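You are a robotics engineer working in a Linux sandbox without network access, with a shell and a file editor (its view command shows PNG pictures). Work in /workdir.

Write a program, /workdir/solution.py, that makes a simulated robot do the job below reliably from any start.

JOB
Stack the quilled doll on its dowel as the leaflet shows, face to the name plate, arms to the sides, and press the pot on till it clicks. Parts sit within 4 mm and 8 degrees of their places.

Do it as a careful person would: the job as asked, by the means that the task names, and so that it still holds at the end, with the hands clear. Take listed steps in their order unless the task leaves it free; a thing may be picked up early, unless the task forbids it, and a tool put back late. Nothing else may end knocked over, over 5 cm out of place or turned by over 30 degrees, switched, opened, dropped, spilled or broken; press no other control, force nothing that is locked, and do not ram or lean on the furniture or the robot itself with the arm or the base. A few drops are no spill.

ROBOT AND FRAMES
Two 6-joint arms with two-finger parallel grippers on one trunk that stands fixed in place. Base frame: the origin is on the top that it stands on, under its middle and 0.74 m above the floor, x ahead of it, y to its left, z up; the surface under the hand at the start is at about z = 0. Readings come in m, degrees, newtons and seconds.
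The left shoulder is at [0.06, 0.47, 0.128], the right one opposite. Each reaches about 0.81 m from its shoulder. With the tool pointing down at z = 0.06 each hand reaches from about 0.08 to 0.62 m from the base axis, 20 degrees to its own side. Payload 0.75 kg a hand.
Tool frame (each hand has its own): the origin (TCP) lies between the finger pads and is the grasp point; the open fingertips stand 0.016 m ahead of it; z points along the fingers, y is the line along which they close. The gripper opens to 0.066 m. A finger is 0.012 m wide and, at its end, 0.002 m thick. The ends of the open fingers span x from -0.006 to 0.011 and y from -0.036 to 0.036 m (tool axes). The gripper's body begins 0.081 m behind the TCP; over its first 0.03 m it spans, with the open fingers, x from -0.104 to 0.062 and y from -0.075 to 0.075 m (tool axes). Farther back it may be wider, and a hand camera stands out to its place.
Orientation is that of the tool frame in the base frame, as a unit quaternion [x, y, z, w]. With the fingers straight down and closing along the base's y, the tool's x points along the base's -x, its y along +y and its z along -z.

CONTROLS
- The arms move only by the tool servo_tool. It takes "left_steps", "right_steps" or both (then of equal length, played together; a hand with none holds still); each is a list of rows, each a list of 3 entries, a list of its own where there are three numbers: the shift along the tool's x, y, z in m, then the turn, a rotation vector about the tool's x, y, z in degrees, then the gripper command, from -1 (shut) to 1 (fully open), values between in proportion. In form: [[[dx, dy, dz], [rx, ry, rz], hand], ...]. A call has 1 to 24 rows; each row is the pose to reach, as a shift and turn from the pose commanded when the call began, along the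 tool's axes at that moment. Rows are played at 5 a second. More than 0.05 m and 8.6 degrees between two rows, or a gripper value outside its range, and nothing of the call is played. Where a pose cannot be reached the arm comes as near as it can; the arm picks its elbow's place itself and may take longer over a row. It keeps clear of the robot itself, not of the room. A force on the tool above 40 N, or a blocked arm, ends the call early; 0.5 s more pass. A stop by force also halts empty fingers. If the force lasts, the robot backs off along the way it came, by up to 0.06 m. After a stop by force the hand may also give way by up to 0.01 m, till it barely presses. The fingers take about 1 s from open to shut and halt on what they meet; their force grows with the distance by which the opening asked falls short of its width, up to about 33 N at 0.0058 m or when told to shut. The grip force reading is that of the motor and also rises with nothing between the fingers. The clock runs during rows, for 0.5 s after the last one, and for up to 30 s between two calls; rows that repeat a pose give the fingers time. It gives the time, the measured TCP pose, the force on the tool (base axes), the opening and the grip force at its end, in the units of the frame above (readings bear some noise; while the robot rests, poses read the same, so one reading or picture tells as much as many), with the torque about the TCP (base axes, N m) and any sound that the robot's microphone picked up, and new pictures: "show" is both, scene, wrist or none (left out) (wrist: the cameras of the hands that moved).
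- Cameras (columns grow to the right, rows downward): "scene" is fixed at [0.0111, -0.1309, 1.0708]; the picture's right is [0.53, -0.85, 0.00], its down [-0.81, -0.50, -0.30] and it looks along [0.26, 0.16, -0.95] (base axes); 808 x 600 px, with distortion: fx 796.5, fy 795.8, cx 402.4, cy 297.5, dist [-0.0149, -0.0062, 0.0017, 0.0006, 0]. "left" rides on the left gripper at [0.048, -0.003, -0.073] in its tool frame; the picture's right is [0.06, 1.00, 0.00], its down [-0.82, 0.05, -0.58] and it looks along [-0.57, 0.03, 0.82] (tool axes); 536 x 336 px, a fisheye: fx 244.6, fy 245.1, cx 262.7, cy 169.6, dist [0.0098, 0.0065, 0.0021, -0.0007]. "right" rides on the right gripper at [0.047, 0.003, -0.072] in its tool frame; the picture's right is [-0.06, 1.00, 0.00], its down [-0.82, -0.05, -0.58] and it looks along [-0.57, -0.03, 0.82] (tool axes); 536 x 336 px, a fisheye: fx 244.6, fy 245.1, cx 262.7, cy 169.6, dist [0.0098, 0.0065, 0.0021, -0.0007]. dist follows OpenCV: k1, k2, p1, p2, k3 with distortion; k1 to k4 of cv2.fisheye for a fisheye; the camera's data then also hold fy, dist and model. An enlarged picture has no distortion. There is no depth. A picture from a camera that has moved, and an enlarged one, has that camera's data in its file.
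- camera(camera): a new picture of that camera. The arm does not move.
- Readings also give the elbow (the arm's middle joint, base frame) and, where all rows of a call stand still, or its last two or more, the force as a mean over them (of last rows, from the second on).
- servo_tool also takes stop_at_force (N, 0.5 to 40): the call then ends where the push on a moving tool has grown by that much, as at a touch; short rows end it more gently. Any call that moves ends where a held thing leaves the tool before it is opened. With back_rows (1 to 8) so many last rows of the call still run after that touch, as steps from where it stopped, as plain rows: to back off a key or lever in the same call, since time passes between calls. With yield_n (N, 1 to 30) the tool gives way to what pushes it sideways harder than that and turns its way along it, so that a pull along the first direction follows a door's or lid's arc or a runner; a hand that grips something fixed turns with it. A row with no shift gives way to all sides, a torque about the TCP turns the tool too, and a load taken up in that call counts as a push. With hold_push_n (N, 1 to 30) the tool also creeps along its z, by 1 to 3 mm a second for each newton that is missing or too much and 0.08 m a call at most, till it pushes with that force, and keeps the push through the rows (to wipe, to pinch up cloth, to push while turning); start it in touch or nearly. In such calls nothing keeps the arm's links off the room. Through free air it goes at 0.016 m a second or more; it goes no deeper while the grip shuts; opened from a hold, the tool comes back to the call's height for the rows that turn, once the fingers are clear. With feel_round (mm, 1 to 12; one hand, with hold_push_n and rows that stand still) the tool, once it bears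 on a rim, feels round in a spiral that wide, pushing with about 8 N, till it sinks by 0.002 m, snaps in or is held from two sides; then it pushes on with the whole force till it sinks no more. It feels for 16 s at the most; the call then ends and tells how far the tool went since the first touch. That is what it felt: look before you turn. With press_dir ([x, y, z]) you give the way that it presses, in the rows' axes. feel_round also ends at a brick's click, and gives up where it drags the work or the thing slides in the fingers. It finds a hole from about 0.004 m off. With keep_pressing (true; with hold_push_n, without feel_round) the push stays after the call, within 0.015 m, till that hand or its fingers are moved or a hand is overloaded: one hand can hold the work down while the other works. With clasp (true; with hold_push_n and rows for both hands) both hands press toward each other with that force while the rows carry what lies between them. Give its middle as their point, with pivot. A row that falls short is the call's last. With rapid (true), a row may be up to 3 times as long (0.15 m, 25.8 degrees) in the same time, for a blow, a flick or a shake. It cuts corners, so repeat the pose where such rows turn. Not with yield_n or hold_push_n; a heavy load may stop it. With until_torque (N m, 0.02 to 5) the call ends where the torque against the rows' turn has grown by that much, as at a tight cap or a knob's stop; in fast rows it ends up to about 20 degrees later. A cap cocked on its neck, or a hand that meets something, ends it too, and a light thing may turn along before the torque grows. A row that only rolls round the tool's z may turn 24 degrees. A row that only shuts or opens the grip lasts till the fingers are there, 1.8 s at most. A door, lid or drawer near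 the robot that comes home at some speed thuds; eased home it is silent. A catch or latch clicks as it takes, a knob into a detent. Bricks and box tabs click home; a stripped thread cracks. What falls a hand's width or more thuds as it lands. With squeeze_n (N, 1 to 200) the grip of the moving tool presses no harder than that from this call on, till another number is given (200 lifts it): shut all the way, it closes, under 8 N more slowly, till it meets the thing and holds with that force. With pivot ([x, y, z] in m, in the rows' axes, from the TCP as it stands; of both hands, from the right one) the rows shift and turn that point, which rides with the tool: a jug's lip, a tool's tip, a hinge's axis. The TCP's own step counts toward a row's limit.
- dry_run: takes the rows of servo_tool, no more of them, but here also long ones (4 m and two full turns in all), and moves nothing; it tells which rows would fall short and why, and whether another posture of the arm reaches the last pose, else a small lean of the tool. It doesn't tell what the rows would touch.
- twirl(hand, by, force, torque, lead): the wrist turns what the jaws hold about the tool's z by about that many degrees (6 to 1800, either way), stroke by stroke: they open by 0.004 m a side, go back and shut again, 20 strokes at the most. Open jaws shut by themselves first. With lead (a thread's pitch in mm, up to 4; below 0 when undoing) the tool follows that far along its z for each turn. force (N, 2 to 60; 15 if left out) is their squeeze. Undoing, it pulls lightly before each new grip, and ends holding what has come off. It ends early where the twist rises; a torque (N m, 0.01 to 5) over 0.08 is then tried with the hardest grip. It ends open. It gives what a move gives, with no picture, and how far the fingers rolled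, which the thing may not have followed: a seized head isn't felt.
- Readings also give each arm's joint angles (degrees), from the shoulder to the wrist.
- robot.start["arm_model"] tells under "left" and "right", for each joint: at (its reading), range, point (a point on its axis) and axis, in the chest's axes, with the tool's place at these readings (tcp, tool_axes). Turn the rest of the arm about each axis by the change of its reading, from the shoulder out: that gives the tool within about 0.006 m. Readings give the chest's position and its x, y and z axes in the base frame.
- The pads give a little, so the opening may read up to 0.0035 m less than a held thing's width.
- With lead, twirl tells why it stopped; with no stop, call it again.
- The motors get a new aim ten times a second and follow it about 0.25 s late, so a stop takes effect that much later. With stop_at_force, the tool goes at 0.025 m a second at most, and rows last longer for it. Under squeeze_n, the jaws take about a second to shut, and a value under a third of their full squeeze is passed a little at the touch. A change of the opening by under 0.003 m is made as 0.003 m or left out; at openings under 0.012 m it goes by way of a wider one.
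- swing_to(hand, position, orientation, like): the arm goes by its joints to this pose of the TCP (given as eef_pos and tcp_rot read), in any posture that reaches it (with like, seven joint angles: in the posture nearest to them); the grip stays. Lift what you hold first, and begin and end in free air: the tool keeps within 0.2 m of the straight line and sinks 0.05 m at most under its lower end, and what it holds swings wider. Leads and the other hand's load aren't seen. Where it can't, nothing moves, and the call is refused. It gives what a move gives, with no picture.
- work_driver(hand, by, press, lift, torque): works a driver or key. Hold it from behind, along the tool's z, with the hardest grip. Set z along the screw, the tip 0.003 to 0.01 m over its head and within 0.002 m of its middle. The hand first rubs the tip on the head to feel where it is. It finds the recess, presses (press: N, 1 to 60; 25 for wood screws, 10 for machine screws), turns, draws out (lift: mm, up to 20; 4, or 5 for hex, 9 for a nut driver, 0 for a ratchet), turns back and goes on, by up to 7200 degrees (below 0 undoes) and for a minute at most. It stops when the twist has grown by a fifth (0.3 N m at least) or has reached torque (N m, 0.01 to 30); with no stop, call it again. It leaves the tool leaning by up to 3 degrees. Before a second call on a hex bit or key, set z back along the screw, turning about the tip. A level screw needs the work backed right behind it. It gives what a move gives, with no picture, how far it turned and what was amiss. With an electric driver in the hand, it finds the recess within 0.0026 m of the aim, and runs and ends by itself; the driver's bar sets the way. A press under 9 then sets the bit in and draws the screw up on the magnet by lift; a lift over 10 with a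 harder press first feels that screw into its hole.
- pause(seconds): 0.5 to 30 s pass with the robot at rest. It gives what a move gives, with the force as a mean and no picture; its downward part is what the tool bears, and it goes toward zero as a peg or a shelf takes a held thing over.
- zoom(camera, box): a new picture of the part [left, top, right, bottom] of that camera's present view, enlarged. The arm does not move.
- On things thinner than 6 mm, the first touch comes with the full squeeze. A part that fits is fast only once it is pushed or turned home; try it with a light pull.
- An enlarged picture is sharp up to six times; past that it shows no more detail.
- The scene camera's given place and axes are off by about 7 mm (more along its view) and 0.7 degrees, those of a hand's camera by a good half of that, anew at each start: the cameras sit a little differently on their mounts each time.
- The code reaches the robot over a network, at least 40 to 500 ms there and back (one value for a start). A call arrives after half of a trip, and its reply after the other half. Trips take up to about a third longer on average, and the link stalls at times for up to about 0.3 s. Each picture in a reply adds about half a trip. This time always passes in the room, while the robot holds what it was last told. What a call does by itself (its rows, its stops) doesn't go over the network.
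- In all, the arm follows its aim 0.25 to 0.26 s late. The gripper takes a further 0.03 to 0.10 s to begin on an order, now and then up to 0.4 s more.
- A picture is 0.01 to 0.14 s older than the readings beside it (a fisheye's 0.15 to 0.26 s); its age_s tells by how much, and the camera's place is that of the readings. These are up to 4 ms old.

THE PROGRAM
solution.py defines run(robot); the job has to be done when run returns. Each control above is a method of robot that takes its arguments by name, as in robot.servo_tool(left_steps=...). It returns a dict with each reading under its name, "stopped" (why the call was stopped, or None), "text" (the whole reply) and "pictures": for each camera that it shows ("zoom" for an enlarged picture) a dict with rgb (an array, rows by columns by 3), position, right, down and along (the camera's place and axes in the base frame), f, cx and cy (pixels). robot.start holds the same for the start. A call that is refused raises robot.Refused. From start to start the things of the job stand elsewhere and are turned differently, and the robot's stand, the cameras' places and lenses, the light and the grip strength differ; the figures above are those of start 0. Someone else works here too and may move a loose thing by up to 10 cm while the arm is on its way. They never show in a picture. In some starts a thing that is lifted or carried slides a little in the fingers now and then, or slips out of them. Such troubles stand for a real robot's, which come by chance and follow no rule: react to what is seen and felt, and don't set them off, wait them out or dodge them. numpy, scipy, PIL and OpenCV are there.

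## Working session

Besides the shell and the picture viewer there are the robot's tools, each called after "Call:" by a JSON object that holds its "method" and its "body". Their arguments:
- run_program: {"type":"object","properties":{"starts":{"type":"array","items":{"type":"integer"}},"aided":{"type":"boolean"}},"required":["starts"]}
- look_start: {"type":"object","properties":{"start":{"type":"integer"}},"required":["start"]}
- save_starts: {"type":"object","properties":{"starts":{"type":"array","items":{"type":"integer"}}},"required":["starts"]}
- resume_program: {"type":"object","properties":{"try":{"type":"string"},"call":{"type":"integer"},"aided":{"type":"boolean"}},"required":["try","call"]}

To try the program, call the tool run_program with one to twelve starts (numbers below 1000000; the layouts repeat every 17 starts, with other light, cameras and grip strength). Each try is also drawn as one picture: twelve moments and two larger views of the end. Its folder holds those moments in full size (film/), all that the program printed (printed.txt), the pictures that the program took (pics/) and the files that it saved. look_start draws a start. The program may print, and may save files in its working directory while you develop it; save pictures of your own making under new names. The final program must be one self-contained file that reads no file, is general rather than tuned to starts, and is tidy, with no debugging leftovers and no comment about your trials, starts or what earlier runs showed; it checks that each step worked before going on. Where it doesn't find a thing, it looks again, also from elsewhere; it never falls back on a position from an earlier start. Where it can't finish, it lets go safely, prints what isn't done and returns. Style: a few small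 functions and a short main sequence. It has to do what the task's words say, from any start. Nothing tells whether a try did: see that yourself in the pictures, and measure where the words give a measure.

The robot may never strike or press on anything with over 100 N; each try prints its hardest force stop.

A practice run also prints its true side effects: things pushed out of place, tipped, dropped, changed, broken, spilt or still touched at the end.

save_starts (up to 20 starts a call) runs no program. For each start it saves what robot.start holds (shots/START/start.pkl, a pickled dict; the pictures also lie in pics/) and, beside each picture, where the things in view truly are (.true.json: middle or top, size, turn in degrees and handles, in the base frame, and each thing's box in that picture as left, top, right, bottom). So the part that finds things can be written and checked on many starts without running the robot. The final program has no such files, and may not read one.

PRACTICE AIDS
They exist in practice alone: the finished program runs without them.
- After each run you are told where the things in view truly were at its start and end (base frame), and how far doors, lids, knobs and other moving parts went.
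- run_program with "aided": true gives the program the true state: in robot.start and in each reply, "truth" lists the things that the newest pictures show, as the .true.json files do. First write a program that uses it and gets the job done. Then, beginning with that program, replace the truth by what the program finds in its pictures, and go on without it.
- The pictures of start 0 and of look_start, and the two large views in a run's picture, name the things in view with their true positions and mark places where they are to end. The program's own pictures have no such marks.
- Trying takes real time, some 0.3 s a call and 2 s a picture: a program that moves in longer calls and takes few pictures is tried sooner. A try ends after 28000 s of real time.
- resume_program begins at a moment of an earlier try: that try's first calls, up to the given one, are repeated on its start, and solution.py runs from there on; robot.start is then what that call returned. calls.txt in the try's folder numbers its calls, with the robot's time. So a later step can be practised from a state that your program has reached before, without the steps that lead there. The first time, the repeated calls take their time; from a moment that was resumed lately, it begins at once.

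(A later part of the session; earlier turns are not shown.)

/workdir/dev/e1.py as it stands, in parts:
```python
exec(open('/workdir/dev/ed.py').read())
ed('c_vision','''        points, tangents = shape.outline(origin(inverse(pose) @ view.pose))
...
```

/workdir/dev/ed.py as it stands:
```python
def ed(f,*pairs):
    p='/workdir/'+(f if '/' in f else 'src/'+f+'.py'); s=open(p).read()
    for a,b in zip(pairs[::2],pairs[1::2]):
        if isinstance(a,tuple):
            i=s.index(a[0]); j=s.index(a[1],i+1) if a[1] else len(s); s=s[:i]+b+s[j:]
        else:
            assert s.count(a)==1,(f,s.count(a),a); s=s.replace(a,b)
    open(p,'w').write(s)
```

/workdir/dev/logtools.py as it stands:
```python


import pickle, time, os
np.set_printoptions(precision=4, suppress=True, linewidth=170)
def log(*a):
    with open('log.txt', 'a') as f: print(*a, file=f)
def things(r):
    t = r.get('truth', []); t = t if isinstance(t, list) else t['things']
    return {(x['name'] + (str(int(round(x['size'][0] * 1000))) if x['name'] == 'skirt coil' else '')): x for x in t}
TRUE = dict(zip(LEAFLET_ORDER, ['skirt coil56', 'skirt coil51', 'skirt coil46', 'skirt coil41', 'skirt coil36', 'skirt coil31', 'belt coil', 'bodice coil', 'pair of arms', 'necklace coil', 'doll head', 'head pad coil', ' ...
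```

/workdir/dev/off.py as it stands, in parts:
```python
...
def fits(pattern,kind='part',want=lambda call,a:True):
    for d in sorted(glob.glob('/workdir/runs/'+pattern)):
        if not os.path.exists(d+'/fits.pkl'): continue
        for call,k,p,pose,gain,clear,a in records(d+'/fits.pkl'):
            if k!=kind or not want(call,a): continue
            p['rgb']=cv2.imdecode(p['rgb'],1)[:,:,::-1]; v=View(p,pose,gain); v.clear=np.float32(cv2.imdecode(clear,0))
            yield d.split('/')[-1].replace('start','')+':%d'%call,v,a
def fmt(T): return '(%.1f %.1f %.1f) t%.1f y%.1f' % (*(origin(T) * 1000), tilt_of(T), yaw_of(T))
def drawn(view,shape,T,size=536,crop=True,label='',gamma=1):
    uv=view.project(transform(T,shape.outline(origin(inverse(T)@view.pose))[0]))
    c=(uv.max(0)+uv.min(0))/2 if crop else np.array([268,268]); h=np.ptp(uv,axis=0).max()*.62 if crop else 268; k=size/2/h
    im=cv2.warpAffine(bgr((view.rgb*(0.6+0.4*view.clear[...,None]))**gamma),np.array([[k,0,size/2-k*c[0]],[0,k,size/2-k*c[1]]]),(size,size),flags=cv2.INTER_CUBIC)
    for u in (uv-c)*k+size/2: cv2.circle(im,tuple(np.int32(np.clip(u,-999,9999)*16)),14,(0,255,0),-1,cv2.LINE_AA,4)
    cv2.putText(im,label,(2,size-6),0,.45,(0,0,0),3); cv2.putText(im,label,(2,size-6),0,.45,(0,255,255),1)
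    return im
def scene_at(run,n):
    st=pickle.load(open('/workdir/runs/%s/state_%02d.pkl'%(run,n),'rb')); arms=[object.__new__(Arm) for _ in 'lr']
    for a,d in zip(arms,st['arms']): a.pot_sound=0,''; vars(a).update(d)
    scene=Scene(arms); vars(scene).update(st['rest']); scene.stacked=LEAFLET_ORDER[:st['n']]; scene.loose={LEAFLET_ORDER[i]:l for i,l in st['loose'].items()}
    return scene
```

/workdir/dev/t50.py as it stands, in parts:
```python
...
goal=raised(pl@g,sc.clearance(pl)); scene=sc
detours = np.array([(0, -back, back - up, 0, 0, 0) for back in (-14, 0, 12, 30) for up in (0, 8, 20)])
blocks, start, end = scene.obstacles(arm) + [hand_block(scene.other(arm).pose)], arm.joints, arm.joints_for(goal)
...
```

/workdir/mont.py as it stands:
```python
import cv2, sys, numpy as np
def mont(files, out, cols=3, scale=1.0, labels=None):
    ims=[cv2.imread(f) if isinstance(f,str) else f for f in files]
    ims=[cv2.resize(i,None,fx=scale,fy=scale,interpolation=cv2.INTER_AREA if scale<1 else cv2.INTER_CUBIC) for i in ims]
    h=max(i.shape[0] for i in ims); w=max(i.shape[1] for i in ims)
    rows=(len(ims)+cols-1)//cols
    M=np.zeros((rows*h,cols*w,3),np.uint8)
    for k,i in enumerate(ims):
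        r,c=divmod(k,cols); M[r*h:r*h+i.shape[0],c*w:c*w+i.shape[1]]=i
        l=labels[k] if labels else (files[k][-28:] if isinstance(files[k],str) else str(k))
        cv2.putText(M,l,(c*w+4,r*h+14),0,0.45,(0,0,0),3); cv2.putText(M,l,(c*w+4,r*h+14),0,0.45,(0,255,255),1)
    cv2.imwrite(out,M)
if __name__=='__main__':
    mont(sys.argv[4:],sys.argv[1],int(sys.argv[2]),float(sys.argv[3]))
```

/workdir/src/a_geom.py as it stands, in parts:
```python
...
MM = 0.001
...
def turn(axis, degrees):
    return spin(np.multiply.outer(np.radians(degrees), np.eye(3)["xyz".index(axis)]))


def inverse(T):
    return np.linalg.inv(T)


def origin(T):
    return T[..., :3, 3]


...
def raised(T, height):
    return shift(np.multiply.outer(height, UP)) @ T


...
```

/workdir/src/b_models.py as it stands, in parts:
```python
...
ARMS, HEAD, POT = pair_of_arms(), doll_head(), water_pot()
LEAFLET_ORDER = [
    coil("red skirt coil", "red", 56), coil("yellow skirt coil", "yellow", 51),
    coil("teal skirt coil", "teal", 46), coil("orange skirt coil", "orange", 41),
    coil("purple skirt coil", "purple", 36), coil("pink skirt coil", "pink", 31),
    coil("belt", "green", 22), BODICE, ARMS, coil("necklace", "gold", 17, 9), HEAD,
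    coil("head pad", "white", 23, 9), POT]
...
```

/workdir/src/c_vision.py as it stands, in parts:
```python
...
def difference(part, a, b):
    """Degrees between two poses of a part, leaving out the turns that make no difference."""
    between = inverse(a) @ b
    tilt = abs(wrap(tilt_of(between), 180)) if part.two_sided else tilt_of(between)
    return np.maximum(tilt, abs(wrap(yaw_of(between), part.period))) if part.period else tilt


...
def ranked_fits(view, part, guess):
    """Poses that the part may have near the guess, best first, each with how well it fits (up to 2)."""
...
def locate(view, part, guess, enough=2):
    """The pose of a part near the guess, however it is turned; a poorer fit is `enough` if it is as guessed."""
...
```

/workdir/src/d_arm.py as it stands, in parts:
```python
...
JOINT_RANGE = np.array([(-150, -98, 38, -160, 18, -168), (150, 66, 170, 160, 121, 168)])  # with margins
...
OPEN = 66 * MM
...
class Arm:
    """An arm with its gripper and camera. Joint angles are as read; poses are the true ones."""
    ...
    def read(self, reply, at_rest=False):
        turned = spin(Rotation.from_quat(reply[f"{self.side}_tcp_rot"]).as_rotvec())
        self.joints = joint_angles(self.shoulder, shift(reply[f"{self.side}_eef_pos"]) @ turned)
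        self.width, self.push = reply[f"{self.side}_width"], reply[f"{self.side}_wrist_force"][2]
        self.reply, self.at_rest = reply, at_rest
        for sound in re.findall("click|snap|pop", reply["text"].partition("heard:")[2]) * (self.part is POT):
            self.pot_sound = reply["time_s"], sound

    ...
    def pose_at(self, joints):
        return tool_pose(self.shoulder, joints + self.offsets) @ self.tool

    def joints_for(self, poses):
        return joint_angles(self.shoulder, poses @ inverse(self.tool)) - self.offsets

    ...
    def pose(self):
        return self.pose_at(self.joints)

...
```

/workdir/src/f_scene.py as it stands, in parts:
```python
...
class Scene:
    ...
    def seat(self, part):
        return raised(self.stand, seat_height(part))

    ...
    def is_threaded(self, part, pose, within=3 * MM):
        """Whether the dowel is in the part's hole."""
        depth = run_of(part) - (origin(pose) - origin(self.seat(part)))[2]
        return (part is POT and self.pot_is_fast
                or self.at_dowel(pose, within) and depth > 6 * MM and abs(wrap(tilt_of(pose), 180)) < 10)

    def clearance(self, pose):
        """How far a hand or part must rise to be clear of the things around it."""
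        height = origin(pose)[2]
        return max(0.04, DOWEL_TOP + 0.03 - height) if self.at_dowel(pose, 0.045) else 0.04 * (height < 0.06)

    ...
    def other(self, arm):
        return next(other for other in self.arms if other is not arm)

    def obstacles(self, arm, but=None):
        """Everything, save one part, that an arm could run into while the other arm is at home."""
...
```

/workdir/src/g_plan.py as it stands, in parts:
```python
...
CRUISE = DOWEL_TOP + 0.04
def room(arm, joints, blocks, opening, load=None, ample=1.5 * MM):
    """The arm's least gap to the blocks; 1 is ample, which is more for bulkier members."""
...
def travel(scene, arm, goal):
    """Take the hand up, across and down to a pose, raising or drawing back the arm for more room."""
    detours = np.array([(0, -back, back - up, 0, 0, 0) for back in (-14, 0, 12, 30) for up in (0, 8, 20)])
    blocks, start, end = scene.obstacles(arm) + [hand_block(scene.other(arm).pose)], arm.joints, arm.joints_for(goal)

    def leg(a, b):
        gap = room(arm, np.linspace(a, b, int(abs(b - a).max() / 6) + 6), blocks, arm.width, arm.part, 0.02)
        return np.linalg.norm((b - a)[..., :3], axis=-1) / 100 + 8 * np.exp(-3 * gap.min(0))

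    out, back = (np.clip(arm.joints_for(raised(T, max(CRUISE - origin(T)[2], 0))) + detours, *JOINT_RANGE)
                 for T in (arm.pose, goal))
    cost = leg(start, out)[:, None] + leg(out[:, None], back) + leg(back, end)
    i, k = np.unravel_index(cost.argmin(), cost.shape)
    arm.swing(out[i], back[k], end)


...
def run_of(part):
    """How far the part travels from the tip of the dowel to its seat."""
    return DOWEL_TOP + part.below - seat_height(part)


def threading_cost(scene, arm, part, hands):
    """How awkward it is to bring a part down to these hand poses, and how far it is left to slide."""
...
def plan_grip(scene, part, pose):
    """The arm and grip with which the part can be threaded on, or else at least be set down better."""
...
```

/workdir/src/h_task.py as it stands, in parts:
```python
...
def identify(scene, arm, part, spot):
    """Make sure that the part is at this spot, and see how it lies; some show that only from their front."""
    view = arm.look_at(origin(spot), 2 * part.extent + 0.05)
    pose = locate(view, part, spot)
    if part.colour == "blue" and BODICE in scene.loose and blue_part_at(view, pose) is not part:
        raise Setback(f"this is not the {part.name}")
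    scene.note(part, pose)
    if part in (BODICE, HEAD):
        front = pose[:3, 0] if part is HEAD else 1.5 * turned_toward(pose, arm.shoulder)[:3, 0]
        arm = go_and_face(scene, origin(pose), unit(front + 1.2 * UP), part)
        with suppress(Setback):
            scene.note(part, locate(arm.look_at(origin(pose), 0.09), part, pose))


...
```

```bash
cd /workdir && cat dev/t32.py; nproc; ls runs/*/state_08.pkl | wc -l; ls -d runs/*/state_08.pkl | cut -d/ -f2 | tr '\n' ' '; cat src/c_vision.py | sed -n 150,295p
```

```text
exec(open('/workdir/dev/off.py').read())
import collections
n=0
for d in sorted(glob.glob('/workdir/runs/01[789]_*')+glob.glob('/workdir/runs/020_*')):
    run=d.split('/')[-1]
    if not os.path.exists(d+'/state_00.pkl') or not os.path.exists(d+'/scenes.pkl'): continue
    sc=scene_at(run,0); seen=set(); worst=[]
    for a in sc.arms: a.joints=a.joints_for(a.home)
    for i,pose,stand,leaflet,boards,loose in list(records(d+'/scenes.pkl'))[::-1]:
        if i in seen: continue
        seen.add(i); part=LEAFLET_ORDER[i]; sc.stand,sc.leaflet,sc.boards=stand,leaflet,boards; sc.stacked=LEAFLET_ORDER[:i]; sc.loose={LEAFLET_ORDER[k]:l for k,l in loose.items()}
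        try: arm,g=plan_grip(sc,part,pose)
        except Setback: print(run,part.name,'NONE'); continue
        c=threading_cost(sc,arm,part,sc.seat(part)@turn('z',np.arange(0,360,part.period or 10))@g)[0].min(); p=pick_cost(sc,arm,part,(pose@g)[None])[0]; n+=1
        if c>2.2 or p>1.6 or abs(g[2,1])>.05: print(run,part.name,'pick %.1f thread %.1f'%(p,c),fmt(pose),arm.joints_for(pose@g).round())
print(n)
2
37
017_start0 017_start1 017_start12 017_start13 017_start16 017_start6 017_start9 019_start10 019_start11 019_start14 019_start15 019_start2 019_start3 019_start7 019_start8 020_start17 020_start23 020_start25 020_start27 020_start31 020_start32 020_start4 020_start5 023_start22 023_start28 023_start31 023_start40 023_start48 023_start65 026_start114 030_start108 030_start114 030_start1704 030_start1706 032_start136 032_start147 032_start152 

class Patch:
    """The patch of a part's colour nearest to where the part is expected in a view."""

    def __init__(self, view, part, near):
        self.view, self.part, self.distance = view, part, np.linalg.norm(near - view.eye)
        self.noise, size = np.random.default_rng(0), 2 * part.radius * view.pixels_per_metre(near)
        expected = view.project(near)
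        sure = {colour: colour_map(view.rgb, colour, size) for colour in set(part.paint)}
        mask = np.uint8(cv2.GaussianBlur(sure[part.colour] * view.clear, (0, 0), size / 50) > 0.5)
        labels = cv2.connectedComponents(cv2.dilate(mask, np.ones((int(size / 12) + 1,) * 2)))[1] * mask
        patches = [(np.argwhere(labels == i).mean(0)[::-1], area) for i, area in enumerate(np.bincount(labels.ravel()))
                   if i and 0.05 < area / size ** 2 < 2.2] or [(expected, size ** 2)]
        self.centre, self.area = min(patches, key=lambda patch: np.linalg.norm(patch[0] - expected) - patch[1] ** 0.5)
        self.reward = {colour: np.minimum(2 * sure[colour] - 1, 1 if colour == part.colour else 0.1) * view.clear
                       for colour in sure}

    def cover(self, poses):
        """Pixels of the part's surface points in each pose, the area that each covers, and how well it is lit."""
        points, normals = transform(poses, self.part.points), rotate(poses, self.part.normals)
        sight = self.view.eye - points
        depth = -sight @ self.view.pose[:3, 2]
        area = np.maximum((normals * sight).sum(-1), 0) * (self.part.spacing * self.view.f) ** 2 / depth ** 3
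        area *= ~self.part.screened[np.argmax(origin(inverse(poses) @ self.view.pose) @ DIRECTIONS.T, axis=1)]
        return self.view.project(points), area, np.clip(normals[..., 2] + 0.25, 0.25, 1)

    def centred(self, turns, lit_only=False):
        """Poses with these rotations in which the part, or its lit side, lies over the patch."""
        poses = moved_to(turns, self.view.eye + self.distance * self.view.rays(self.centre))
        uv, area, lit = self.cover(poses)
        area = area * (self.part.paint == self.part.colour) * (lit > 0.5 * lit_only) + 1e-9
        middle = (uv * area[..., None]).sum(1) / area.sum(1)[:, None]
        return moved_to(turns, self.view.eye + self.distance * self.view.rays(2 * self.centre - middle))

    def match(self, poses):
        """About 1 for a pose that explains the patch exactly; a wrong colour counts less in the shade."""
        uv, area, lit = self.cover(poses)
        reward = np.zeros(area.shape)
        for colour in self.reward:
            reward[:, self.part.paint == colour] = sample(self.reward[colour], uv[:, self.part.paint == colour], 0)
        elsewhere = area[:, self.part.paint != self.part.colour].sum(1)
        return (np.maximum(reward, -lit) * area).sum(1) / (self.area + 0.1 * elsewhere)

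    def jiggled(self, pose, scale, count):
        moves = rotate(self.view.pose, self.noise.normal(size=(count, 3)) * [0.6 * MM, 0.6 * MM, 4 * MM] * scale)
        return moved_to(spin(self.noise.normal(size=(count, 3)) * 0.1 * scale) @ pose, origin(pose) + moves)

    def polish(self, pose):
        for scale in np.geomspace(1, 0.25, 6):
            tries = self.jiggled(pose, scale, 80)
            best = tries[np.argsort(-self.match(tries))[:8]]
            pose = moved_to(spin(rotvec_of(best @ inverse(pose)).mean(0)) @ pose, origin(best).mean(0))
        return pose


def difference(part, a, b):
    """Degrees between two poses of a part, leaving out the turns that make no difference."""
    between = inverse(a) @ b
    tilt = abs(wrap(tilt_of(between), 180)) if part.two_sided else tilt_of(between)
    return np.maximum(tilt, abs(wrap(yaw_of(between), part.period))) if part.period else tilt


def likeliest_poses(patch, count):
    """The best of all ways that the part could lie, no two of them alike."""
    turns = spin(Rotation.random(2400 if patch.part.period else 400, 0).as_rotvec())
    batches = [patch.centred(batch) for batch in turns.reshape(-1, 200, 4, 4)]
    poses, chosen = np.vstack(batches)[np.argsort(-np.hstack([patch.match(batch) for batch in batches]))], []
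    while len(chosen) < count:
        chosen.append(poses[0])
        poses = poses[difference(patch.part, poses[0], poses) > 20]
    return chosen


def turned_like(part, pose, other):
    """Of the poses in which the part looks the same, the one nearest to another pose."""
    if part.two_sided and pose[:3, 2] @ other[:3, 2] < 0:
        pose = pose @ turn("x", 180)
    off = yaw_of(inverse(pose) @ other)
    return pose @ turn("z", off - wrap(off, part.period) if part.period else off)


def facing(patch, pose, guess):
    """The head's ball fits however it is turned: find the turn that its face and bun bear out."""
    starts = pose @ turn("x", [[0], [180]]) @ turn("z", range(0, 360, 8))
    poses, fits = zip(*(fit_edges(patch.view, HEAD, start, (6, 3)) for start in np.vstack(starts)))
    poses, evidence = np.array(poses), np.array([(fit - 0.3).sum() for fit in fits])
    surprise = np.minimum(difference(HEAD, guess, poses) / 10, 4) + tilt_of(inverse(guess) @ poses) / 20
    return poses[np.argmax(evidence + 100 * patch.match(poses) - surprise)]


def somersaults(patch, pose):
    """The poses that a part goes through as it tumbles toward the camera; their outlines are much alike."""
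    turns = turn("y", range(15, 360, 15))
    if patch.part.period:
        return pose @ turns
    poses = patch.centred(turned_toward(pose, patch.view.eye) @ turns)
    return np.vstack([shift(farther * (origin(poses) - patch.view.eye)) @ poses for farther in (-0.08, 0, 0.08, 0.16)])


def ranked_fits(view, part, guess):
    """Poses that the part may have near the guess, best first, each with how well it fits (up to 2)."""
    patch = Patch(view, part, origin(guess))

    def fitted(start, first_reaches=(12, 8)):
        pose, _ = fit_edges(view, part, start, first_reaches, firmness=(1, 1, 1, 60, 60, 60))
        pose, fits = fit_edges(view, part, pose, (5, 4, 3, 3, 2, 2))
        surprise = min(difference(part, guess, pose) / 20 + apart(guess, pose) / 0.02, 1)
        sunk = max(-3 * MM - transform(pose, part.points)[:, 2].min(), 0)
        away, guessed_away = (T[:3, 2] @ unit(origin(T) - view.eye) for T in (pose, guess))
        wrong_end = part is ARMS and away > 0.8 or part is BODICE and away * guessed_away < -0.75  # alike end-on
        doubt = surprise / 25 + 30 * sunk + 0.15 * wrong_end
        return fits.mean() + np.clip(patch.match(pose[None])[0], 0.7 - surprise, 0.9) - doubt, pose

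    found = [fitted(T) for T in (guess, *patch.centred(guess[None]), *patch.centred(guess[None], lit_only=True))]
    if max(fit for fit, _ in found) < 1.6:
        sideways = rotate(view.pose, grid([-20, 0, 20], [-20, 0, 20], [0])) / view.pixels_per_metre(origin(guess))
        found += [fitted(T) for T in (*shift(sideways) @ guess, *map(patch.polish, likeliest_poses(patch, 5)))]
    if part in (ARMS, BODICE):
        found += [fitted(T) for T in somersaults(patch, max(found, key=lambda entry: entry[0])[1])]
    for _ in range(6):
        found.sort(key=lambda entry: -entry[0])
        if 0.9 < found[0][0] < 1.55:
            found += [fitted(T) for _, pose in found[:4] for T in patch.jiggled(pose, 1.2, 2)]
    found.sort(key=lambda entry: -entry[0])
    if part is HEAD and found[0][0] > 0.9:
        fit, pose = fitted(facing(patch, found[0][1], guess), [3])
        if fit > found[0][0] - 0.12 * (difference(HEAD, found[0][1], pose) > 10):
            found.insert(0, (fit, pose))
    return found


def locate(view, part, guess, enough=2):
    """The pose of a part near the guess, however it is turned; a poorer fit is `enough` if it is as guessed."""
    for fit, pose in ranked_fits(view, part, guess):
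        as_guessed = difference(part, guess, pose) < 15 and apart(guess, pose) < 9 * MM
        if fit > CONVINCING.get(part, 1.38) and apart(guess, pose) < 0.035 or as_guessed and fit > enough:
            return turned_like(part, pose, guess)
    raise Setback(f"the {part.name} is not in view")


def blue_part_at(view, pose):
    """Tell the bodice from the pair of arms, whose middle looks much like it."""
    as_bodice, as_arms = (ranked_fits(view, part, pose)[0][0] for part in (BODICE, ARMS))
    return BODICE if as_bodice > as_arms + 0.2 else ARMS
```

```bash
cd /workdir && grep -n "ARMS" src/b_models.py | cut -c1-200; sed -n '/^ARMS/,+6p' src/b_models.py; cat > dev/t51.py <<'E'
exec(open('/workdir/dev/off.py').read())
ims=[]
for name,v,a in fits('032_start152','part',lambda c,a:a[0]==8):
    part=LEAFLET_ORDER[a[0]]; f=ranked_fits(v,part,a[1])
    print(name,a[4],'guess',fmt(a[1]),'true',a[3])
    shown=[]
    for fit,T in f:
        if all(difference(part,T,U)>12 for U in shown) and len(shown)<3: shown.append(T); print('    %.2f'%fit,fmt(T),'diff %.0f'%difference(part,a[1],T))
    ims.append(drawn(v,part,f[0][1],300,label=name))
while len(ims)%5: ims.append(0*ims[0])
cv2.imwrite('/workdir/v/a.png',np.vstack([np.hstack(ims[i:i+5]) for i in range(0,len(ims),5)]))
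E
python dev/t51.py | cut -c1-130 | head -120
```

```text
160:ARMS, HEAD, POT = pair_of_arms(), doll_head(), water_pot()
165:    coil("belt", "green", 22), BODICE, ARMS, coil("necklace", "gold", 17, 9), HEAD,
ARMS, HEAD, POT = pair_of_arms(), doll_head(), water_pot()
LEAFLET_ORDER = [
    coil("red skirt coil", "red", 56), coil("yellow skirt coil", "yellow", 51),
    coil("teal skirt coil", "teal", 46), coil("orange skirt coil", "orange", 41),
    coil("purple skirt coil", "purple", 36), coil("pink skirt coil", "pink", 31),
    coil("belt", "green", 22), BODICE, ARMS, coil("necklace", "gold", 17, 9), HEAD,
    coil("head pad", "white", 23, 9), POT]
032_152:104 examine guess (326.5 -339.0 12.5) t0.0 y-0.0 true {'name': 'pair of arms', 'centre': [0.474, -0.277, 0.022], 'size': [
    1.25 (323.6 -335.2 24.5) t11.9 y25.0 diff 25
    1.22 (322.9 -334.4 23.6) t2.3 y13.8 diff 14
    1.20 (323.1 -334.9 24.4) t1.9 y1.8 diff 2
032_152:106 examine guess (469.0 -280.5 4.5) t0.0 y-0.0 true {'name': 'pair of arms', 'centre': [0.474, -0.277, 0.022], 'size': [0
    1.13 (465.1 -283.0 19.2) t148.3 y166.7 diff 148
    1.01 (468.1 -282.3 6.4) t3.0 y-27.2 diff 27
    0.96 (473.8 -275.3 2.3) t4.1 y-2.5 diff 4
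032_152:107 examine guess (319.0 -328.5 12.5) t0.0 y-0.0 true {'name': 'pair of arms', 'centre': [0.474, -0.277, 0.022], 'size': [
    1.24 (323.7 -335.8 25.2) t11.1 y19.3 diff 19
    1.22 (320.0 -331.6 17.8) t11.4 y7.4 diff 11
    1.18 (322.7 -334.6 23.1) t8.2 y-9.2 diff 9
032_152:111 examine guess (470.5 -277.5 4.5) t0.0 y-0.0 true {'name': 'pair of arms', 'centre': [0.474, -0.277, 0.022], 'size': [0
    1.32 (471.7 -278.6 9.5) t25.4 y168.2 diff 25
    1.18 (470.7 -278.3 11.1) t94.9 y167.4 diff 95
    1.11 (471.2 -278.5 10.2) t91.6 y-3.1 diff 92
032_152:539 approach guess (471.8 -278.6 9.6) t25.5 y-11.6 true {'name': 'pair of arms', 'centre': [0.474, -0.277, 0.022], 'size':
    1.46 (470.4 -278.1 11.7) t29.0 y-13.0 diff 3
    1.37 (470.1 -278.8 12.4) t13.7 y-12.9 diff 37
    1.31 (470.1 -278.0 10.9) t8.6 y-12.7 diff 22
032_152:547 measure_hold guess (470.4 -279.1 47.4) t31.8 y-12.6 true {'name': 'pair of arms', 'centre': [0.474, -0.277, 0.056], 's
    1.48 (470.2 -278.1 46.3) t145.2 y-12.4 diff 175
    1.48 (470.3 -278.2 45.7) t29.9 y-12.6 diff 3
    1.39 (470.1 -278.5 45.5) t11.0 y-12.4 diff 29
032_152:550 measure_hold guess (470.9 -278.0 87.2) t145.4 y-12.7 true {'name': 'pair of arms', 'centre': [0.475, -0.277, 0.097], '
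    1.46 (470.9 -278.2 87.4) t146.4 y-12.7 diff 2
    1.39 (471.0 -278.3 86.9) t29.9 y166.6 diff 174
    1.36 (470.6 -278.0 84.8) t20.4 y168.0 diff 129
032_152:565 is_seated guess (295.7 -78.2 120.3) t0.0 y-180.0 true {'name': 'pair of arms', 'centre': [0.187, -0.217, 0.018], 'size
    1.12 (295.8 -84.4 118.4) t103.7 y-68.3 diff 104
    1.11 (295.7 -82.3 115.8) t95.9 y114.1 diff 96
    1.05 (296.0 -87.1 121.6) t87.1 y-127.4 diff 87
032_152:568 examine guess (170.4 -217.2 44.1) t112.2 y120.7 true {'name': 'pair of arms', 'centre': [0.187, -0.217, 0.018], 'size'
    1.56 (189.2 -217.0 5.9) t0.7 y97.9 diff 113
    1.22 (188.2 -217.0 7.3) t15.2 y98.0 diff 121
    1.00 (188.4 -217.0 6.9) t33.7 y97.8 diff 132
032_152:570 examine guess (187.0 -217.5 4.5) t0.0 y-0.0 true {'name': 'pair of arms', 'centre': [0.187, -0.217, 0.018], 'size': [0
    1.53 (189.1 -216.8 6.1) t0.6 y98.0 diff 82
    1.21 (188.9 -216.7 6.2) t15.5 y98.0 diff 82
    1.18 (186.5 -216.8 9.7) t12.8 y-81.8 diff 82
032_152:573 approach guess (189.0 -216.8 4.5) t0.0 y-82.0 true {'name': 'pair of arms', 'centre': [0.187, -0.217, 0.018], 'size': 
    1.62 (189.1 -217.1 5.5) t0.3 y-82.0 diff 0
    1.26 (189.1 -217.0 5.7) t12.3 y-82.1 diff 12
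    1.22 (189.2 -217.3 5.7) t16.6 y-82.6 diff 17
032_152:581 measure_hold guess (189.5 -216.3 43.1) t2.0 y-82.1 true {'name': 'pair of arms', 'centre': [0.188, -0.216, 0.055], 'si
    1.63 (189.9 -216.6 42.9) t1.9 y-81.5 diff 1
    1.39 (190.0 -216.5 43.4) t177.7 y-81.5 diff 178
    1.25 (190.0 -216.4 43.1) t15.3 y-81.7 diff 16
032_152:587 measure_hold guess (326.1 -144.0 206.9) t0.6 y179.6 true {'name': 'pair of arms', 'centre': [0.323, -0.143, 0.219], 's
    1.64 (326.1 -144.1 207.0) t0.7 y179.6 diff 0
    1.42 (326.2 -143.9 206.4) t18.5 y179.6 diff 18
    1.41 (326.1 -144.2 206.9) t13.1 y179.8 diff 14
032_152:590 measure_hold guess (295.7 -77.7 197.5) t0.4 y-179.8 true {'name': 'pair of arms', 'centre': [0.293, -0.077, 0.21], 'si
    1.63 (295.7 -77.7 197.5) t0.4 y-179.8 diff 0
    1.44 (295.7 -77.6 197.9) t29.9 y-179.8 diff 30
    1.44 (295.7 -77.6 197.3) t13.7 y-179.9 diff 14
032_152:597 measure_hold guess (295.3 -77.4 175.4) t0.9 y179.8 true {'name': 'pair of arms', 'centre': [0.293, -0.077, 0.188], 'si
    1.61 (295.3 -77.4 175.4) t0.7 y179.9 diff 0
    1.39 (295.3 -77.6 175.7) t31.0 y179.7 diff 31
    1.38 (295.3 -77.4 175.9) t16.5 y179.9 diff 16
032_152:605 is_seated guess (296.0 -77.9 120.3) t0.0 y179.9 true {'name': 'pair of arms', 'centre': [0.292, -0.076, 0.131], 'size'
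    1.45 (294.7 -77.5 119.6) t1.0 y174.7 diff 5
    1.23 (294.7 -77.7 120.7) t176.9 y-5.2 diff 177
    1.18 (294.7 -77.7 120.6) t14.8 y174.7 diff 15
032_152:612 is_seated guess (295.2 -76.4 119.2) t0.0 y179.9 true {'name': 'pair of arms', 'centre': [0.292, -0.076, 0.131], 'size'
    1.30 (295.3 -77.0 118.4) t0.8 y174.4 diff 5
    1.11 (295.0 -76.7 118.8) t33.5 y174.4 diff 33
    1.03 (293.4 -75.4 121.8) t64.0 y175.7 diff 64
032_152:617 examine guess (295.3 -77.1 118.4) t0.9 y174.3 true {'name': 'pair of arms', 'centre': [0.292, -0.076, 0.131], 'size': 
    1.19 (294.8 -77.6 120.8) t0.6 y174.5 diff 1
    1.10 (294.4 -85.8 128.2) t103.9 y52.3 diff 103
    1.07 (293.7 -84.5 126.5) t103.7 y-60.7 diff 103
032_152:619 examine guess (296.5 -6.0 4.5) t0.0 y-0.0 true {'name': 'pair of arms', 'centre': [0.292, -0.076, 0.131], 'size': [0.0
    1.27 (298.6 -33.9 32.5) t4.9 y-0.4 diff 5
    1.27 (297.3 -41.5 55.1) t64.9 y10.6 diff 65
    1.26 (297.5 -36.7 46.3) t56.3 y1.9 diff 56
032_152:620 examine guess (320.5 -6.0 4.5) t0.0 y-0.0 true {'name': 'pair of arms', 'centre': [0.292, -0.076, 0.131], 'size': [0.0
    0.89 (319.9 -5.9 6.3) t0.5 y1.4 diff 1
    0.75 (318.4 -10.8 13.9) t118.0 y3.3 diff 118
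    0.69 (318.0 -2.5 -4.7) t18.0 y-14.2 diff 18
032_152:624 examine guess (295.3 -77.1 118.4) t0.9 y174.3 true {'name': 'pair of arms', 'centre': [0.292, -0.076, 0.131], 'size': 
    1.19 (294.9 -77.1 119.0) t1.3 y175.0 diff 1
    1.01 (295.2 -75.8 120.8) t1.7 y-172.4 diff 13
    1.00 (296.7 -69.4 128.4) t108.6 y-154.1 diff 109
032_152:626 examine guess (289.0 -145.5 4.5) t0.0 y-0.0 true {'name': 'pair of arms', 'centre': [0.292, -0.076, 0.131], 'size': [0
    1.22 (289.5 -121.6 33.4) t4.2 y-177.8 diff 4
    1.20 (288.7 -133.9 13.6) t20.2 y-169.9 diff 20
    1.20 (289.6 -120.3 32.2) t12.7 y-171.6 diff 13
032_152:627 examine guess (266.5 -145.5 4.5) t0.0 y-0.0 true {'name': 'pair of arms', 'centre': [0.292, -0.076, 0.131], 'size': [0
    1.23 (282.3 -113.2 51.5) t6.2 y-17.8 diff 18
    1.13 (282.4 -113.7 47.8) t8.7 y-31.1 diff 31
    1.12 (279.5 -117.2 44.2) t18.7 y-15.3 diff 19
032_152:628 examine guess (293.5 -166.5 4.5) t0.0 y-0.0 true {'name': 'pair of arms', 'centre': [0.292, -0.076, 0.131], 'size': [0
    0.94 (293.6 -166.4 4.9) t0.5 y0.3 diff 1
    0.25 (292.0 -165.0 3.6) t18.1 y8.5 diff 18
    0.23 (293.2 -164.6 6.0) t12.6 y-9.5 diff 13
032_152:707 is_seated guess (295.7 -76.0 119.8) t0.0 y-179.9 true {'name': 'pair of arms', 'centre': [0.292, -0.076, 0.131], 'size
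    1.18 (295.3 -76.3 120.1) t1.6 y174.9 diff 5
    1.01 (295.3 -74.3 123.0) t10.8 y175.8 diff 11
    0.97 (296.8 -67.0 129.4) t103.2 y-140.9 diff 103
032_152:711 examine guess (295.3 -76.2 120.5) t0.9 y174.7 true {'name': 'pair of arms', 'centre': [0.292, -0.076, 0.131], 'size': 
    1.32 (294.8 -76.5 118.7) t1.3 y174.8 diff 2
    1.09 (296.8 -85.9 126.1) t109.2 y134.7 diff 108
    1.06 (295.2 -78.4 121.4) t178.3 y-5.2 diff 179
032_152:714 approach guess (294.8 -76.6 118.8) t0.0 y174.8 true {'name': 'pair of arms', 'centre': [0.292, -0.076, 0.131], 'size':
    1.52 (295.1 -77.5 119.7) t0.1 y174.7 diff 0
    1.31 (295.1 -77.6 120.6) t178.9 y174.7 diff 179
    1.30 (295.1 -76.8 121.5) t13.3 y174.4 diff 13
032_152:725 is_seated guess (295.1 -77.5 119.8) t0.0 y-179.9 true {'name': 'pair of arms', 'centre': [0.293, -0.076, 0.131], 'size
    1.54 (295.8 -76.8 119.6) t0.3 y-179.0 diff 1
    1.28 (295.8 -76.9 119.9) t179.4 y-179.1 diff 179
    1.16 (295.9 -76.9 120.5) t16.3 y-179.0 diff 16
```

```bash
cd /workdir && cat > dev/t52.py <<'E'
exec(open('/workdir/dev/off.py').read())
import time
P=[]
def follow(self,path,**k):
    P.extend(path); self.joints=path[-1]
Arm.follow=follow
def gap(sc,arm,goal):
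    P.clear(); blocks=sc.obstacles(arm); q0=arm.joints.copy()
    ends=min(room(arm,np.array([q0,arm.joints_for(goal)]),blocks,arm.width,arm.part,.02))
    travel(sc,arm,goal); Q=np.array(P); Q=np.vstack([Q,(Q[1:]+Q[:-1])/2])
    return room(arm,Q,blocks,arm.width,arm.part,.02).min(),ends
runs='017_start0 017_start1 019_start2 019_start3 020_start4 020_start5 023_start40 019_start7 019_start8 017_start9 019_start10 019_start11 030_start114 017_start13 023_start31 019_start15 032_start152'.split()
out=[];t0=time.time()
for run in runs[int(sys.argv[1])::2]:
    for n in range(13):
        try: sc=scene_at(run,n)
        except FileNotFoundError: continue
        sc.failed_grips=[]; part=LEAFLET_ORDER[n]
        if not sc.loose[part]: continue
        pl=sc.loose[part][0]
        if np.hypot(*(origin(pl)[:2]-[.06,.47*np.sign(origin(pl)[1])]))<.36 and origin(pl)[0]<.36 and n%3: continue
        try: arm,g=plan_grip(sc,part,pl)
        except Setback: continue
        o=sc.other(arm); o.joints=o.joints_for(o.home); arm.width=OPEN
        a=gap(sc,arm,raised(pl@g,sc.clearance(pl)))
        arm.part,arm.hold,arm.width=part,inverse(g),2*part.radius
        hands = sc.seat(part) @ turn("z", np.arange(0, 360, part.period or 10)) @ g
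        c=threading_cost(sc,arm,part,hands)[0]
        b=gap(sc,arm,raised(hands[c.argmin()],run_of(part)+18*MM)) if c.min()<np.inf else (9,9)
        out+=[a,b]
        if min(a[0],b[0])<.45: print(run,n,'to %.2f (%.2f) from %.2f (%.2f)'%(*a,*b),flush=True)
print(len(out),time.time()-t0)
E
(python dev/t52.py 0 > /tmp/a0.txt & python dev/t52.py 1 > /tmp/a1.txt; wait); cat /tmp/a0.txt /tmp/a1.txt
```

```text
Still running in the background as job /tmp/bash_jobs.1000/5116d6e79214 (pid 10580).
```

```bash
cat /tmp/a0.txt /tmp/a1.txt
```

```text
017_start0 11 to -0.34 (-0.34) from 0.56 (0.56)
019_start2 10 to 0.42 (0.42) from 0.73 (0.73)
023_start40 6 to 0.31 (0.31) from 0.31 (0.31)
019_start8 1 to 0.32 (0.32) from 0.34 (0.34)
019_start8 10 to 0.33 (0.33) from 0.64 (0.64)
019_start10 0 to 0.35 (0.35) from 0.53 (0.53)
030_start114 0 to 0.44 (0.44) from 0.44 (0.44)
030_start114 9 to 0.60 (0.60) from 0.26 (0.26)
030_start114 11 to 0.43 (1.07) from 0.43 (0.72)
032_start152 8 to -0.34 (0.33) from -0.26 (0.74)
170 742.2843549251556
017_start1 1 to 0.16 (0.16) from 0.16 (0.16)
019_start3 10 to 0.45 (0.45) from 0.45 (0.45)
017_start9 3 to 0.26 (0.26) from 0.37 (0.37)
017_start9 10 to 0.38 (0.38) from 0.38 (0.38)
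017_start13 8 to -0.10 (1.24) from 0.05 (0.83)
152 724.4743874073029
```

```bash
cd /workdir && cat > dev/t53.py <<'E'
exec(open('/workdir/dev/off.py').read())
def best(scene,arm,start,goal,backs,ups,reach):
    detours = np.array([(0, -back, back - up, 0, 0, 0) for back in backs for up in ups])
    blocks, end = scene.obstacles(arm), arm.joints_for(goal)
    def leg(a, b):
        gap = room(arm, np.linspace(a, b, int(abs(b - a).max() / 6) + 6), blocks, arm.width, arm.part, 0.02)
        return np.linalg.norm((b - a)[..., :3], axis=-1) / 100 + 8 * np.exp(-3 * gap.min(0))
    def above(T):
        q=arm.joints_for(raised(T, max(CRUISE - origin(T)[2], 0)*np.linspace(1,0,9)))
        return q[np.argmax(q[:,2]>reach)] if reach else q[0]
    out, back = (np.clip(above(T) + detours, *JOINT_RANGE) for T in (arm.pose_at(start), goal))
    cost = leg(start, out)[:, None] + leg(out[:, None], back) + leg(back, end)
    i, k = np.unravel_index(cost.argmin(), cost.shape)
    Q=np.vstack([np.linspace(a,b,40) for a,b in ((start,out[i]),(out[i],back[k]),(back[k],end))])
    return '%.2f'%room(arm,Q,blocks,arm.width,arm.part,.02).min(), (-detours[k,1],-detours[k,1]-detours[k,2])
for run,n in (('032_start152',8),('017_start13',8),('030_start114',11),('030_start114',6),('017_start0',11)):
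    sc=scene_at(run,n); sc.failed_grips=[]; part=LEAFLET_ORDER[n]; pl=sc.loose[part][0]; arm,g=plan_grip(sc,part,pl); arm.width=OPEN
    goal=raised(pl@g,sc.clearance(pl)); print(run,n,fmt(pl),arm.joints.round(),arm.joints_for(goal).round())
    for v in (((-14,0,12,30),(0,8,20),0),((-14,0,12,30),(0,8,20),50),((-14,0,12,30),(-15,0,8,20),0),((-14,0,12,30),(-20,0,8,20),0),((-14,0,12,30),(-15,0,8,20),50)): print('  ',v,best(sc,arm,arm.joints,goal,*v))
E
python dev/t53.py
```

```text
032_start152 8 (471.8 -278.6 9.6) t25.5 y-11.6 [ 75.   7.  85. -13.  83.  84.] [ 20.  37.  68.  11.  92. -10.]
   ((-14, 0, 12, 30), (0, 8, 20), 0) ('-0.35', (np.int64(-14), np.int64(0)))
   ((-14, 0, 12, 30), (0, 8, 20), 50) ('0.12', (np.int64(30), np.int64(0)))
   ((-14, 0, 12, 30), (-15, 0, 8, 20), 0) ('0.31', (np.int64(30), np.int64(-15)))
   ((-14, 0, 12, 30), (-20, 0, 8, 20), 0) ('0.28', (np.int64(30), np.int64(-20)))
   ((-14, 0, 12, 30), (-15, 0, 8, 20), 50) ('0.26', (np.int64(30), np.int64(-15)))
017_start13 8 (390.2 -254.9 14.6) t0.0 y-85.5 [50. 13. 79. 25. 85. 99.] [25. 31. 81. 16. 95. 16.]
   ((-14, 0, 12, 30), (0, 8, 20), 0) ('-0.10', (np.int64(30), np.int64(0)))
   ((-14, 0, 12, 30), (0, 8, 20), 50) ('-0.10', (np.int64(30), np.int64(0)))
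   ((-14, 0, 12, 30), (-15, 0, 8, 20), 0) ('1.18', (np.int64(30), np.int64(-15)))
   ((-14, 0, 12, 30), (-20, 0, 8, 20), 0) ('1.06', (np.int64(0), np.int64(-20)))
   ((-14, 0, 12, 30), (-15, 0, 8, 20), 50) ('1.18', (np.int64(30), np.int64(-15)))
030_start114 11 (441.1 -163.4 4.5) t0.0 y-0.0 [ 87.   6.  87. -14.  79.  66.] [26. 26. 95. 41. 56. 80.]
   ((-14, 0, 12, 30), (0, 8, 20), 0) ('0.43', (np.int64(30), np.int64(0)))
   ((-14, 0, 12, 30), (0, 8, 20), 50) ('0.43', (np.int64(30), np.int64(0)))
   ((-14, 0, 12, 30), (-15, 0, 8, 20), 0) ('1.07', (np.int64(0), np.int64(-15)))
   ((-14, 0, 12, 30), (-20, 0, 8, 20), 0) ('1.07', (np.int64(0), np.int64(-20)))
   ((-14, 0, 12, 30), (-15, 0, 8, 20), 50) ('1.07', (np.int64(0), np.int64(-15)))
030_start114 6 (207.7 -168.2 13.0) t0.0 y0.0 [ 13. -27. 111.   0.  94.  10.] [ 89.  13. 118. -43.  69. -52.]
   ((-14, 0, 12, 30), (0, 8, 20), 0) ('0.65', (np.int64(12), np.int64(0)))
   ((-14, 0, 12, 30), (0, 8, 20), 50) ('0.65', (np.int64(12), np.int64(0)))
   ((-14, 0, 12, 30), (-15, 0, 8, 20), 0) ('0.65', (np.int64(0), np.int64(-15)))
   ((-14, 0, 12, 30), (-20, 0, 8, 20), 0) ('0.65', (np.int64(0), np.int64(-20)))
   ((-14, 0, 12, 30), (-15, 0, 8, 20), 50) ('0.65', (np.int64(0), np.int64(-15)))
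017_start0 11 (416.3 -130.6 4.5) t0.0 y0.0 [40. 30. 53. 29. 98. 94.] [29. 28. 91. 41. 62. 82.]
   ((-14, 0, 12, 30), (0, 8, 20), 0) ('-0.34', (np.int64(30), np.int64(20)))
   ((-14, 0, 12, 30), (0, 8, 20), 50) ('-0.34', (np.int64(30), np.int64(20)))
   ((-14, 0, 12, 30), (-15, 0, 8, 20), 0) ('-0.34', (np.int64(12), np.int64(-15)))
   ((-14, 0, 12, 30), (-20, 0, 8, 20), 0) ('-0.34', (np.int64(30), np.int64(20)))
   ((-14, 0, 12, 30), (-15, 0, 8, 20), 50) ('-0.34', (np.int64(12), np.int64(-15)))
```

```bash
cd /workdir && python - <<'E'
exec(open('/workdir/dev/ed.py').read())
ed('g_plan','for up in (0, 8, 20)])','for up in (-15, 0, 8, 20)])',
 '''"""Take the hand up, across and down to a pose, raising or drawing back the arm for more room."""''',
 '''"""Take the hand up, across and down to a pose, by the detour that leaves the arm most room."""''')
ed('h_task','''    pose = locate(view, part, spot)
''','''    pose = locate(view, part, spot, enough=1.1 if scene.is_threaded(part, spot, 6 * MM) else 2)
''')
ed('c_vision','''        doubt = surprise / 25 + 30 * sunk + 0.15 * wrong_end
''','''        overturned = part is ARMS and pose[:3, 2] @ guess[:3, 2] < -0.5
        doubt = surprise / 25 + 30 * sunk + 0.15 * wrong_end + 0.06 * overturned
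''')
E
cat dev/t35.py; (python dev/t35.py 0 > /tmp/a0.txt & python dev/t35.py 1 > /tmp/a1.txt; wait); cat /tmp/a0.txt /tmp/a1.txt | cut -c1-170 | tail -40
```

```text
exec(open('/workdir/dev/off.py').read())
import collections
K=int(sys.argv[1]); cnt=collections.Counter(); EN={'measure_hold':.9,'approach':1.1,'is_seated':1.1}
for n,v,a in fits('0[23][03]_*','part',lambda c,a:c%2==K and (a[2] is None or c%6<2 or a[0] in(7,8,10) and c%6<4)):
    part=LEAFLET_ORDER[a[0]]
    try: T=locate(v,part,a[1],EN.get(a[4],2))
    except Setback: T=None
    tr=a[3] and (a[3]['centre'],a[3]['tilt'])
    if (T is None)!=(a[2] is None): print(n,part.name,a[4],'old',a[2] is not None and fmt(a[2]),'new',T is not None and fmt(T),tr)
    elif T is not None and (apart(T,a[2])>.0015 or difference(part,T,a[2])>4): print(n,part.name,a[4],'DIFF',fmt(a[2]),fmt(T),tr)
    cnt[T is not None]+=1
print(cnt)
020_17:134 orange skirt coil examine old False new (385.3 68.5 12.3) t0.5 y0.0 ([0.386, 0.066, 0.013], 0)
020_25:110 pair of arms examine old (340.5 -147.6 11.3) t1.7 y-25.8 new False ([0.342, -0.147, 0.026], 0)
020_25:528 necklace measure_hold DIFF (229.6 -24.3 173.3) t0.6 y-111.7 (229.7 -24.1 173.5) t4.9 y-111.8 ([0.229, -0.022, 0.174], 1)
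020_31:618 head is_seated old (148.7 -29.4 135.4) t124.2 y-27.9 new False ([0.305, -0.05, 0.013], 114)
020_31:632 head is_seated old (206.8 -20.7 147.5) t111.1 y-136.4 new False ([0.305, -0.05, 0.013], 114)
020_31:714 head examine DIFF (310.4 -48.4 15.7) t108.8 y-89.3 (311.9 -48.5 14.2) t111.6 y-92.9 ([0.305, -0.05, 0.013], 114)
020_4:474 bodice is_seated DIFF (188.5 -24.2 107.0) t0.6 y177.5 (188.1 -24.2 107.0) t5.0 y177.6 ([0.189, -0.026, 0.104], 0)
023_22:130 orange skirt coil examine old False new (286.8 174.5 12.1) t0.5 y0.0 ([0.285, 0.176, 0.013], 0)
023_22:132 orange skirt coil examine old False new (286.7 174.6 12.4) t0.5 y0.0 ([0.285, 0.176, 0.013], 0)
023_22:134 orange skirt coil examine old False new (286.7 174.6 12.3) t0.6 y0.0 ([0.285, 0.176, 0.013], 0)
023_22:146 orange skirt coil examine old False new (286.0 175.0 12.1) t0.8 y0.0 ([0.285, 0.176, 0.013], 0)
023_22:374 orange skirt coil examine old False new (292.6 -35.6 73.1) t89.8 y176.1 ([0.292, -0.035, 0.074], 90)
023_22:394 orange skirt coil examine old False new (292.4 -36.8 71.3) t89.6 y176.1 ([0.292, -0.035, 0.074], 90)
023_31:692 head pad measure_hold old False new (346.7 -296.8 52.8) t2.9 y-1.1 ([0.344, -0.296, 0.051], 3)
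023_48:584 head examine DIFF (343.9 -386.5 11.9) t92.1 y-63.8 (343.8 -385.1 16.3) t88.7 y-59.4 ([0.337, -0.384, 0.012], 90)
030_1704:464 bodice is_seated DIFF (187.9 -26.2 108.4) t0.2 y177.6 (187.6 -26.5 108.3) t5.3 y177.8 ([0.188, -0.027, 0.104], 0)
Counter({True: 372, False: 45})
020_25:501 pair of arms is_seated DIFF (229.1 -24.0 119.6) t2.2 y169.7 (229.0 -23.6 117.3) t0.8 y169.4 ([0.229, -0.021, 0.131], 0)
020_27:97 head examine old False new (468.7 -209.6 18.1) t1.3 y-160.0 ([0.472, -0.209, 0.013], 0)
020_31:481 bodice approach DIFF (420.1 -249.3 16.5) t2.1 y-0.0 (420.4 -249.5 16.9) t2.8 y-0.0 ([0.417, -0.248, 0.01], 0)
020_31:637 head examine DIFF (310.3 -48.3 16.5) t110.7 y-91.0 (312.2 -48.4 13.8) t111.7 y-93.1 ([0.305, -0.05, 0.013], 114)
020_31:709 head is_seated old (208.2 -30.2 160.7) t132.6 y28.5 new False ([0.305, -0.05, 0.013], 114)
020_4:441 bodice approach DIFF (180.9 -207.2 22.6) t1.6 y-0.0 (180.9 -207.7 22.9) t5.0 y0.1 ([0.18, -0.209, 0.018], 0)
023_22:143 orange skirt coil examine old False new (285.9 174.7 12.6) t0.4 y0.0 ([0.285, 0.176, 0.013], 0)
023_22:145 orange skirt coil examine old False new (286.0 174.7 12.5) t0.5 y0.0 ([0.285, 0.176, 0.013], 0)
023_31:695 head pad measure_hold old False new (347.2 -296.3 53.2) t2.7 y-1.1 ([0.344, -0.295, 0.052], 3)
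023_48:471 bodice is_seated DIFF (179.2 -38.0 108.9) t5.0 y179.0 (179.6 -38.1 109.1) t0.9 y179.1 ([0.176, -0.037, 0.104], 0)
030_108:355 purple skirt coil is_seated DIFF (120.5 -15.3 69.6) t2.8 y170.3 (120.3 -15.8 69.1) t6.2 y170.7 ([0.125, -0.013, 0.069], 0)
Counter({True: 371, False: 46})
```

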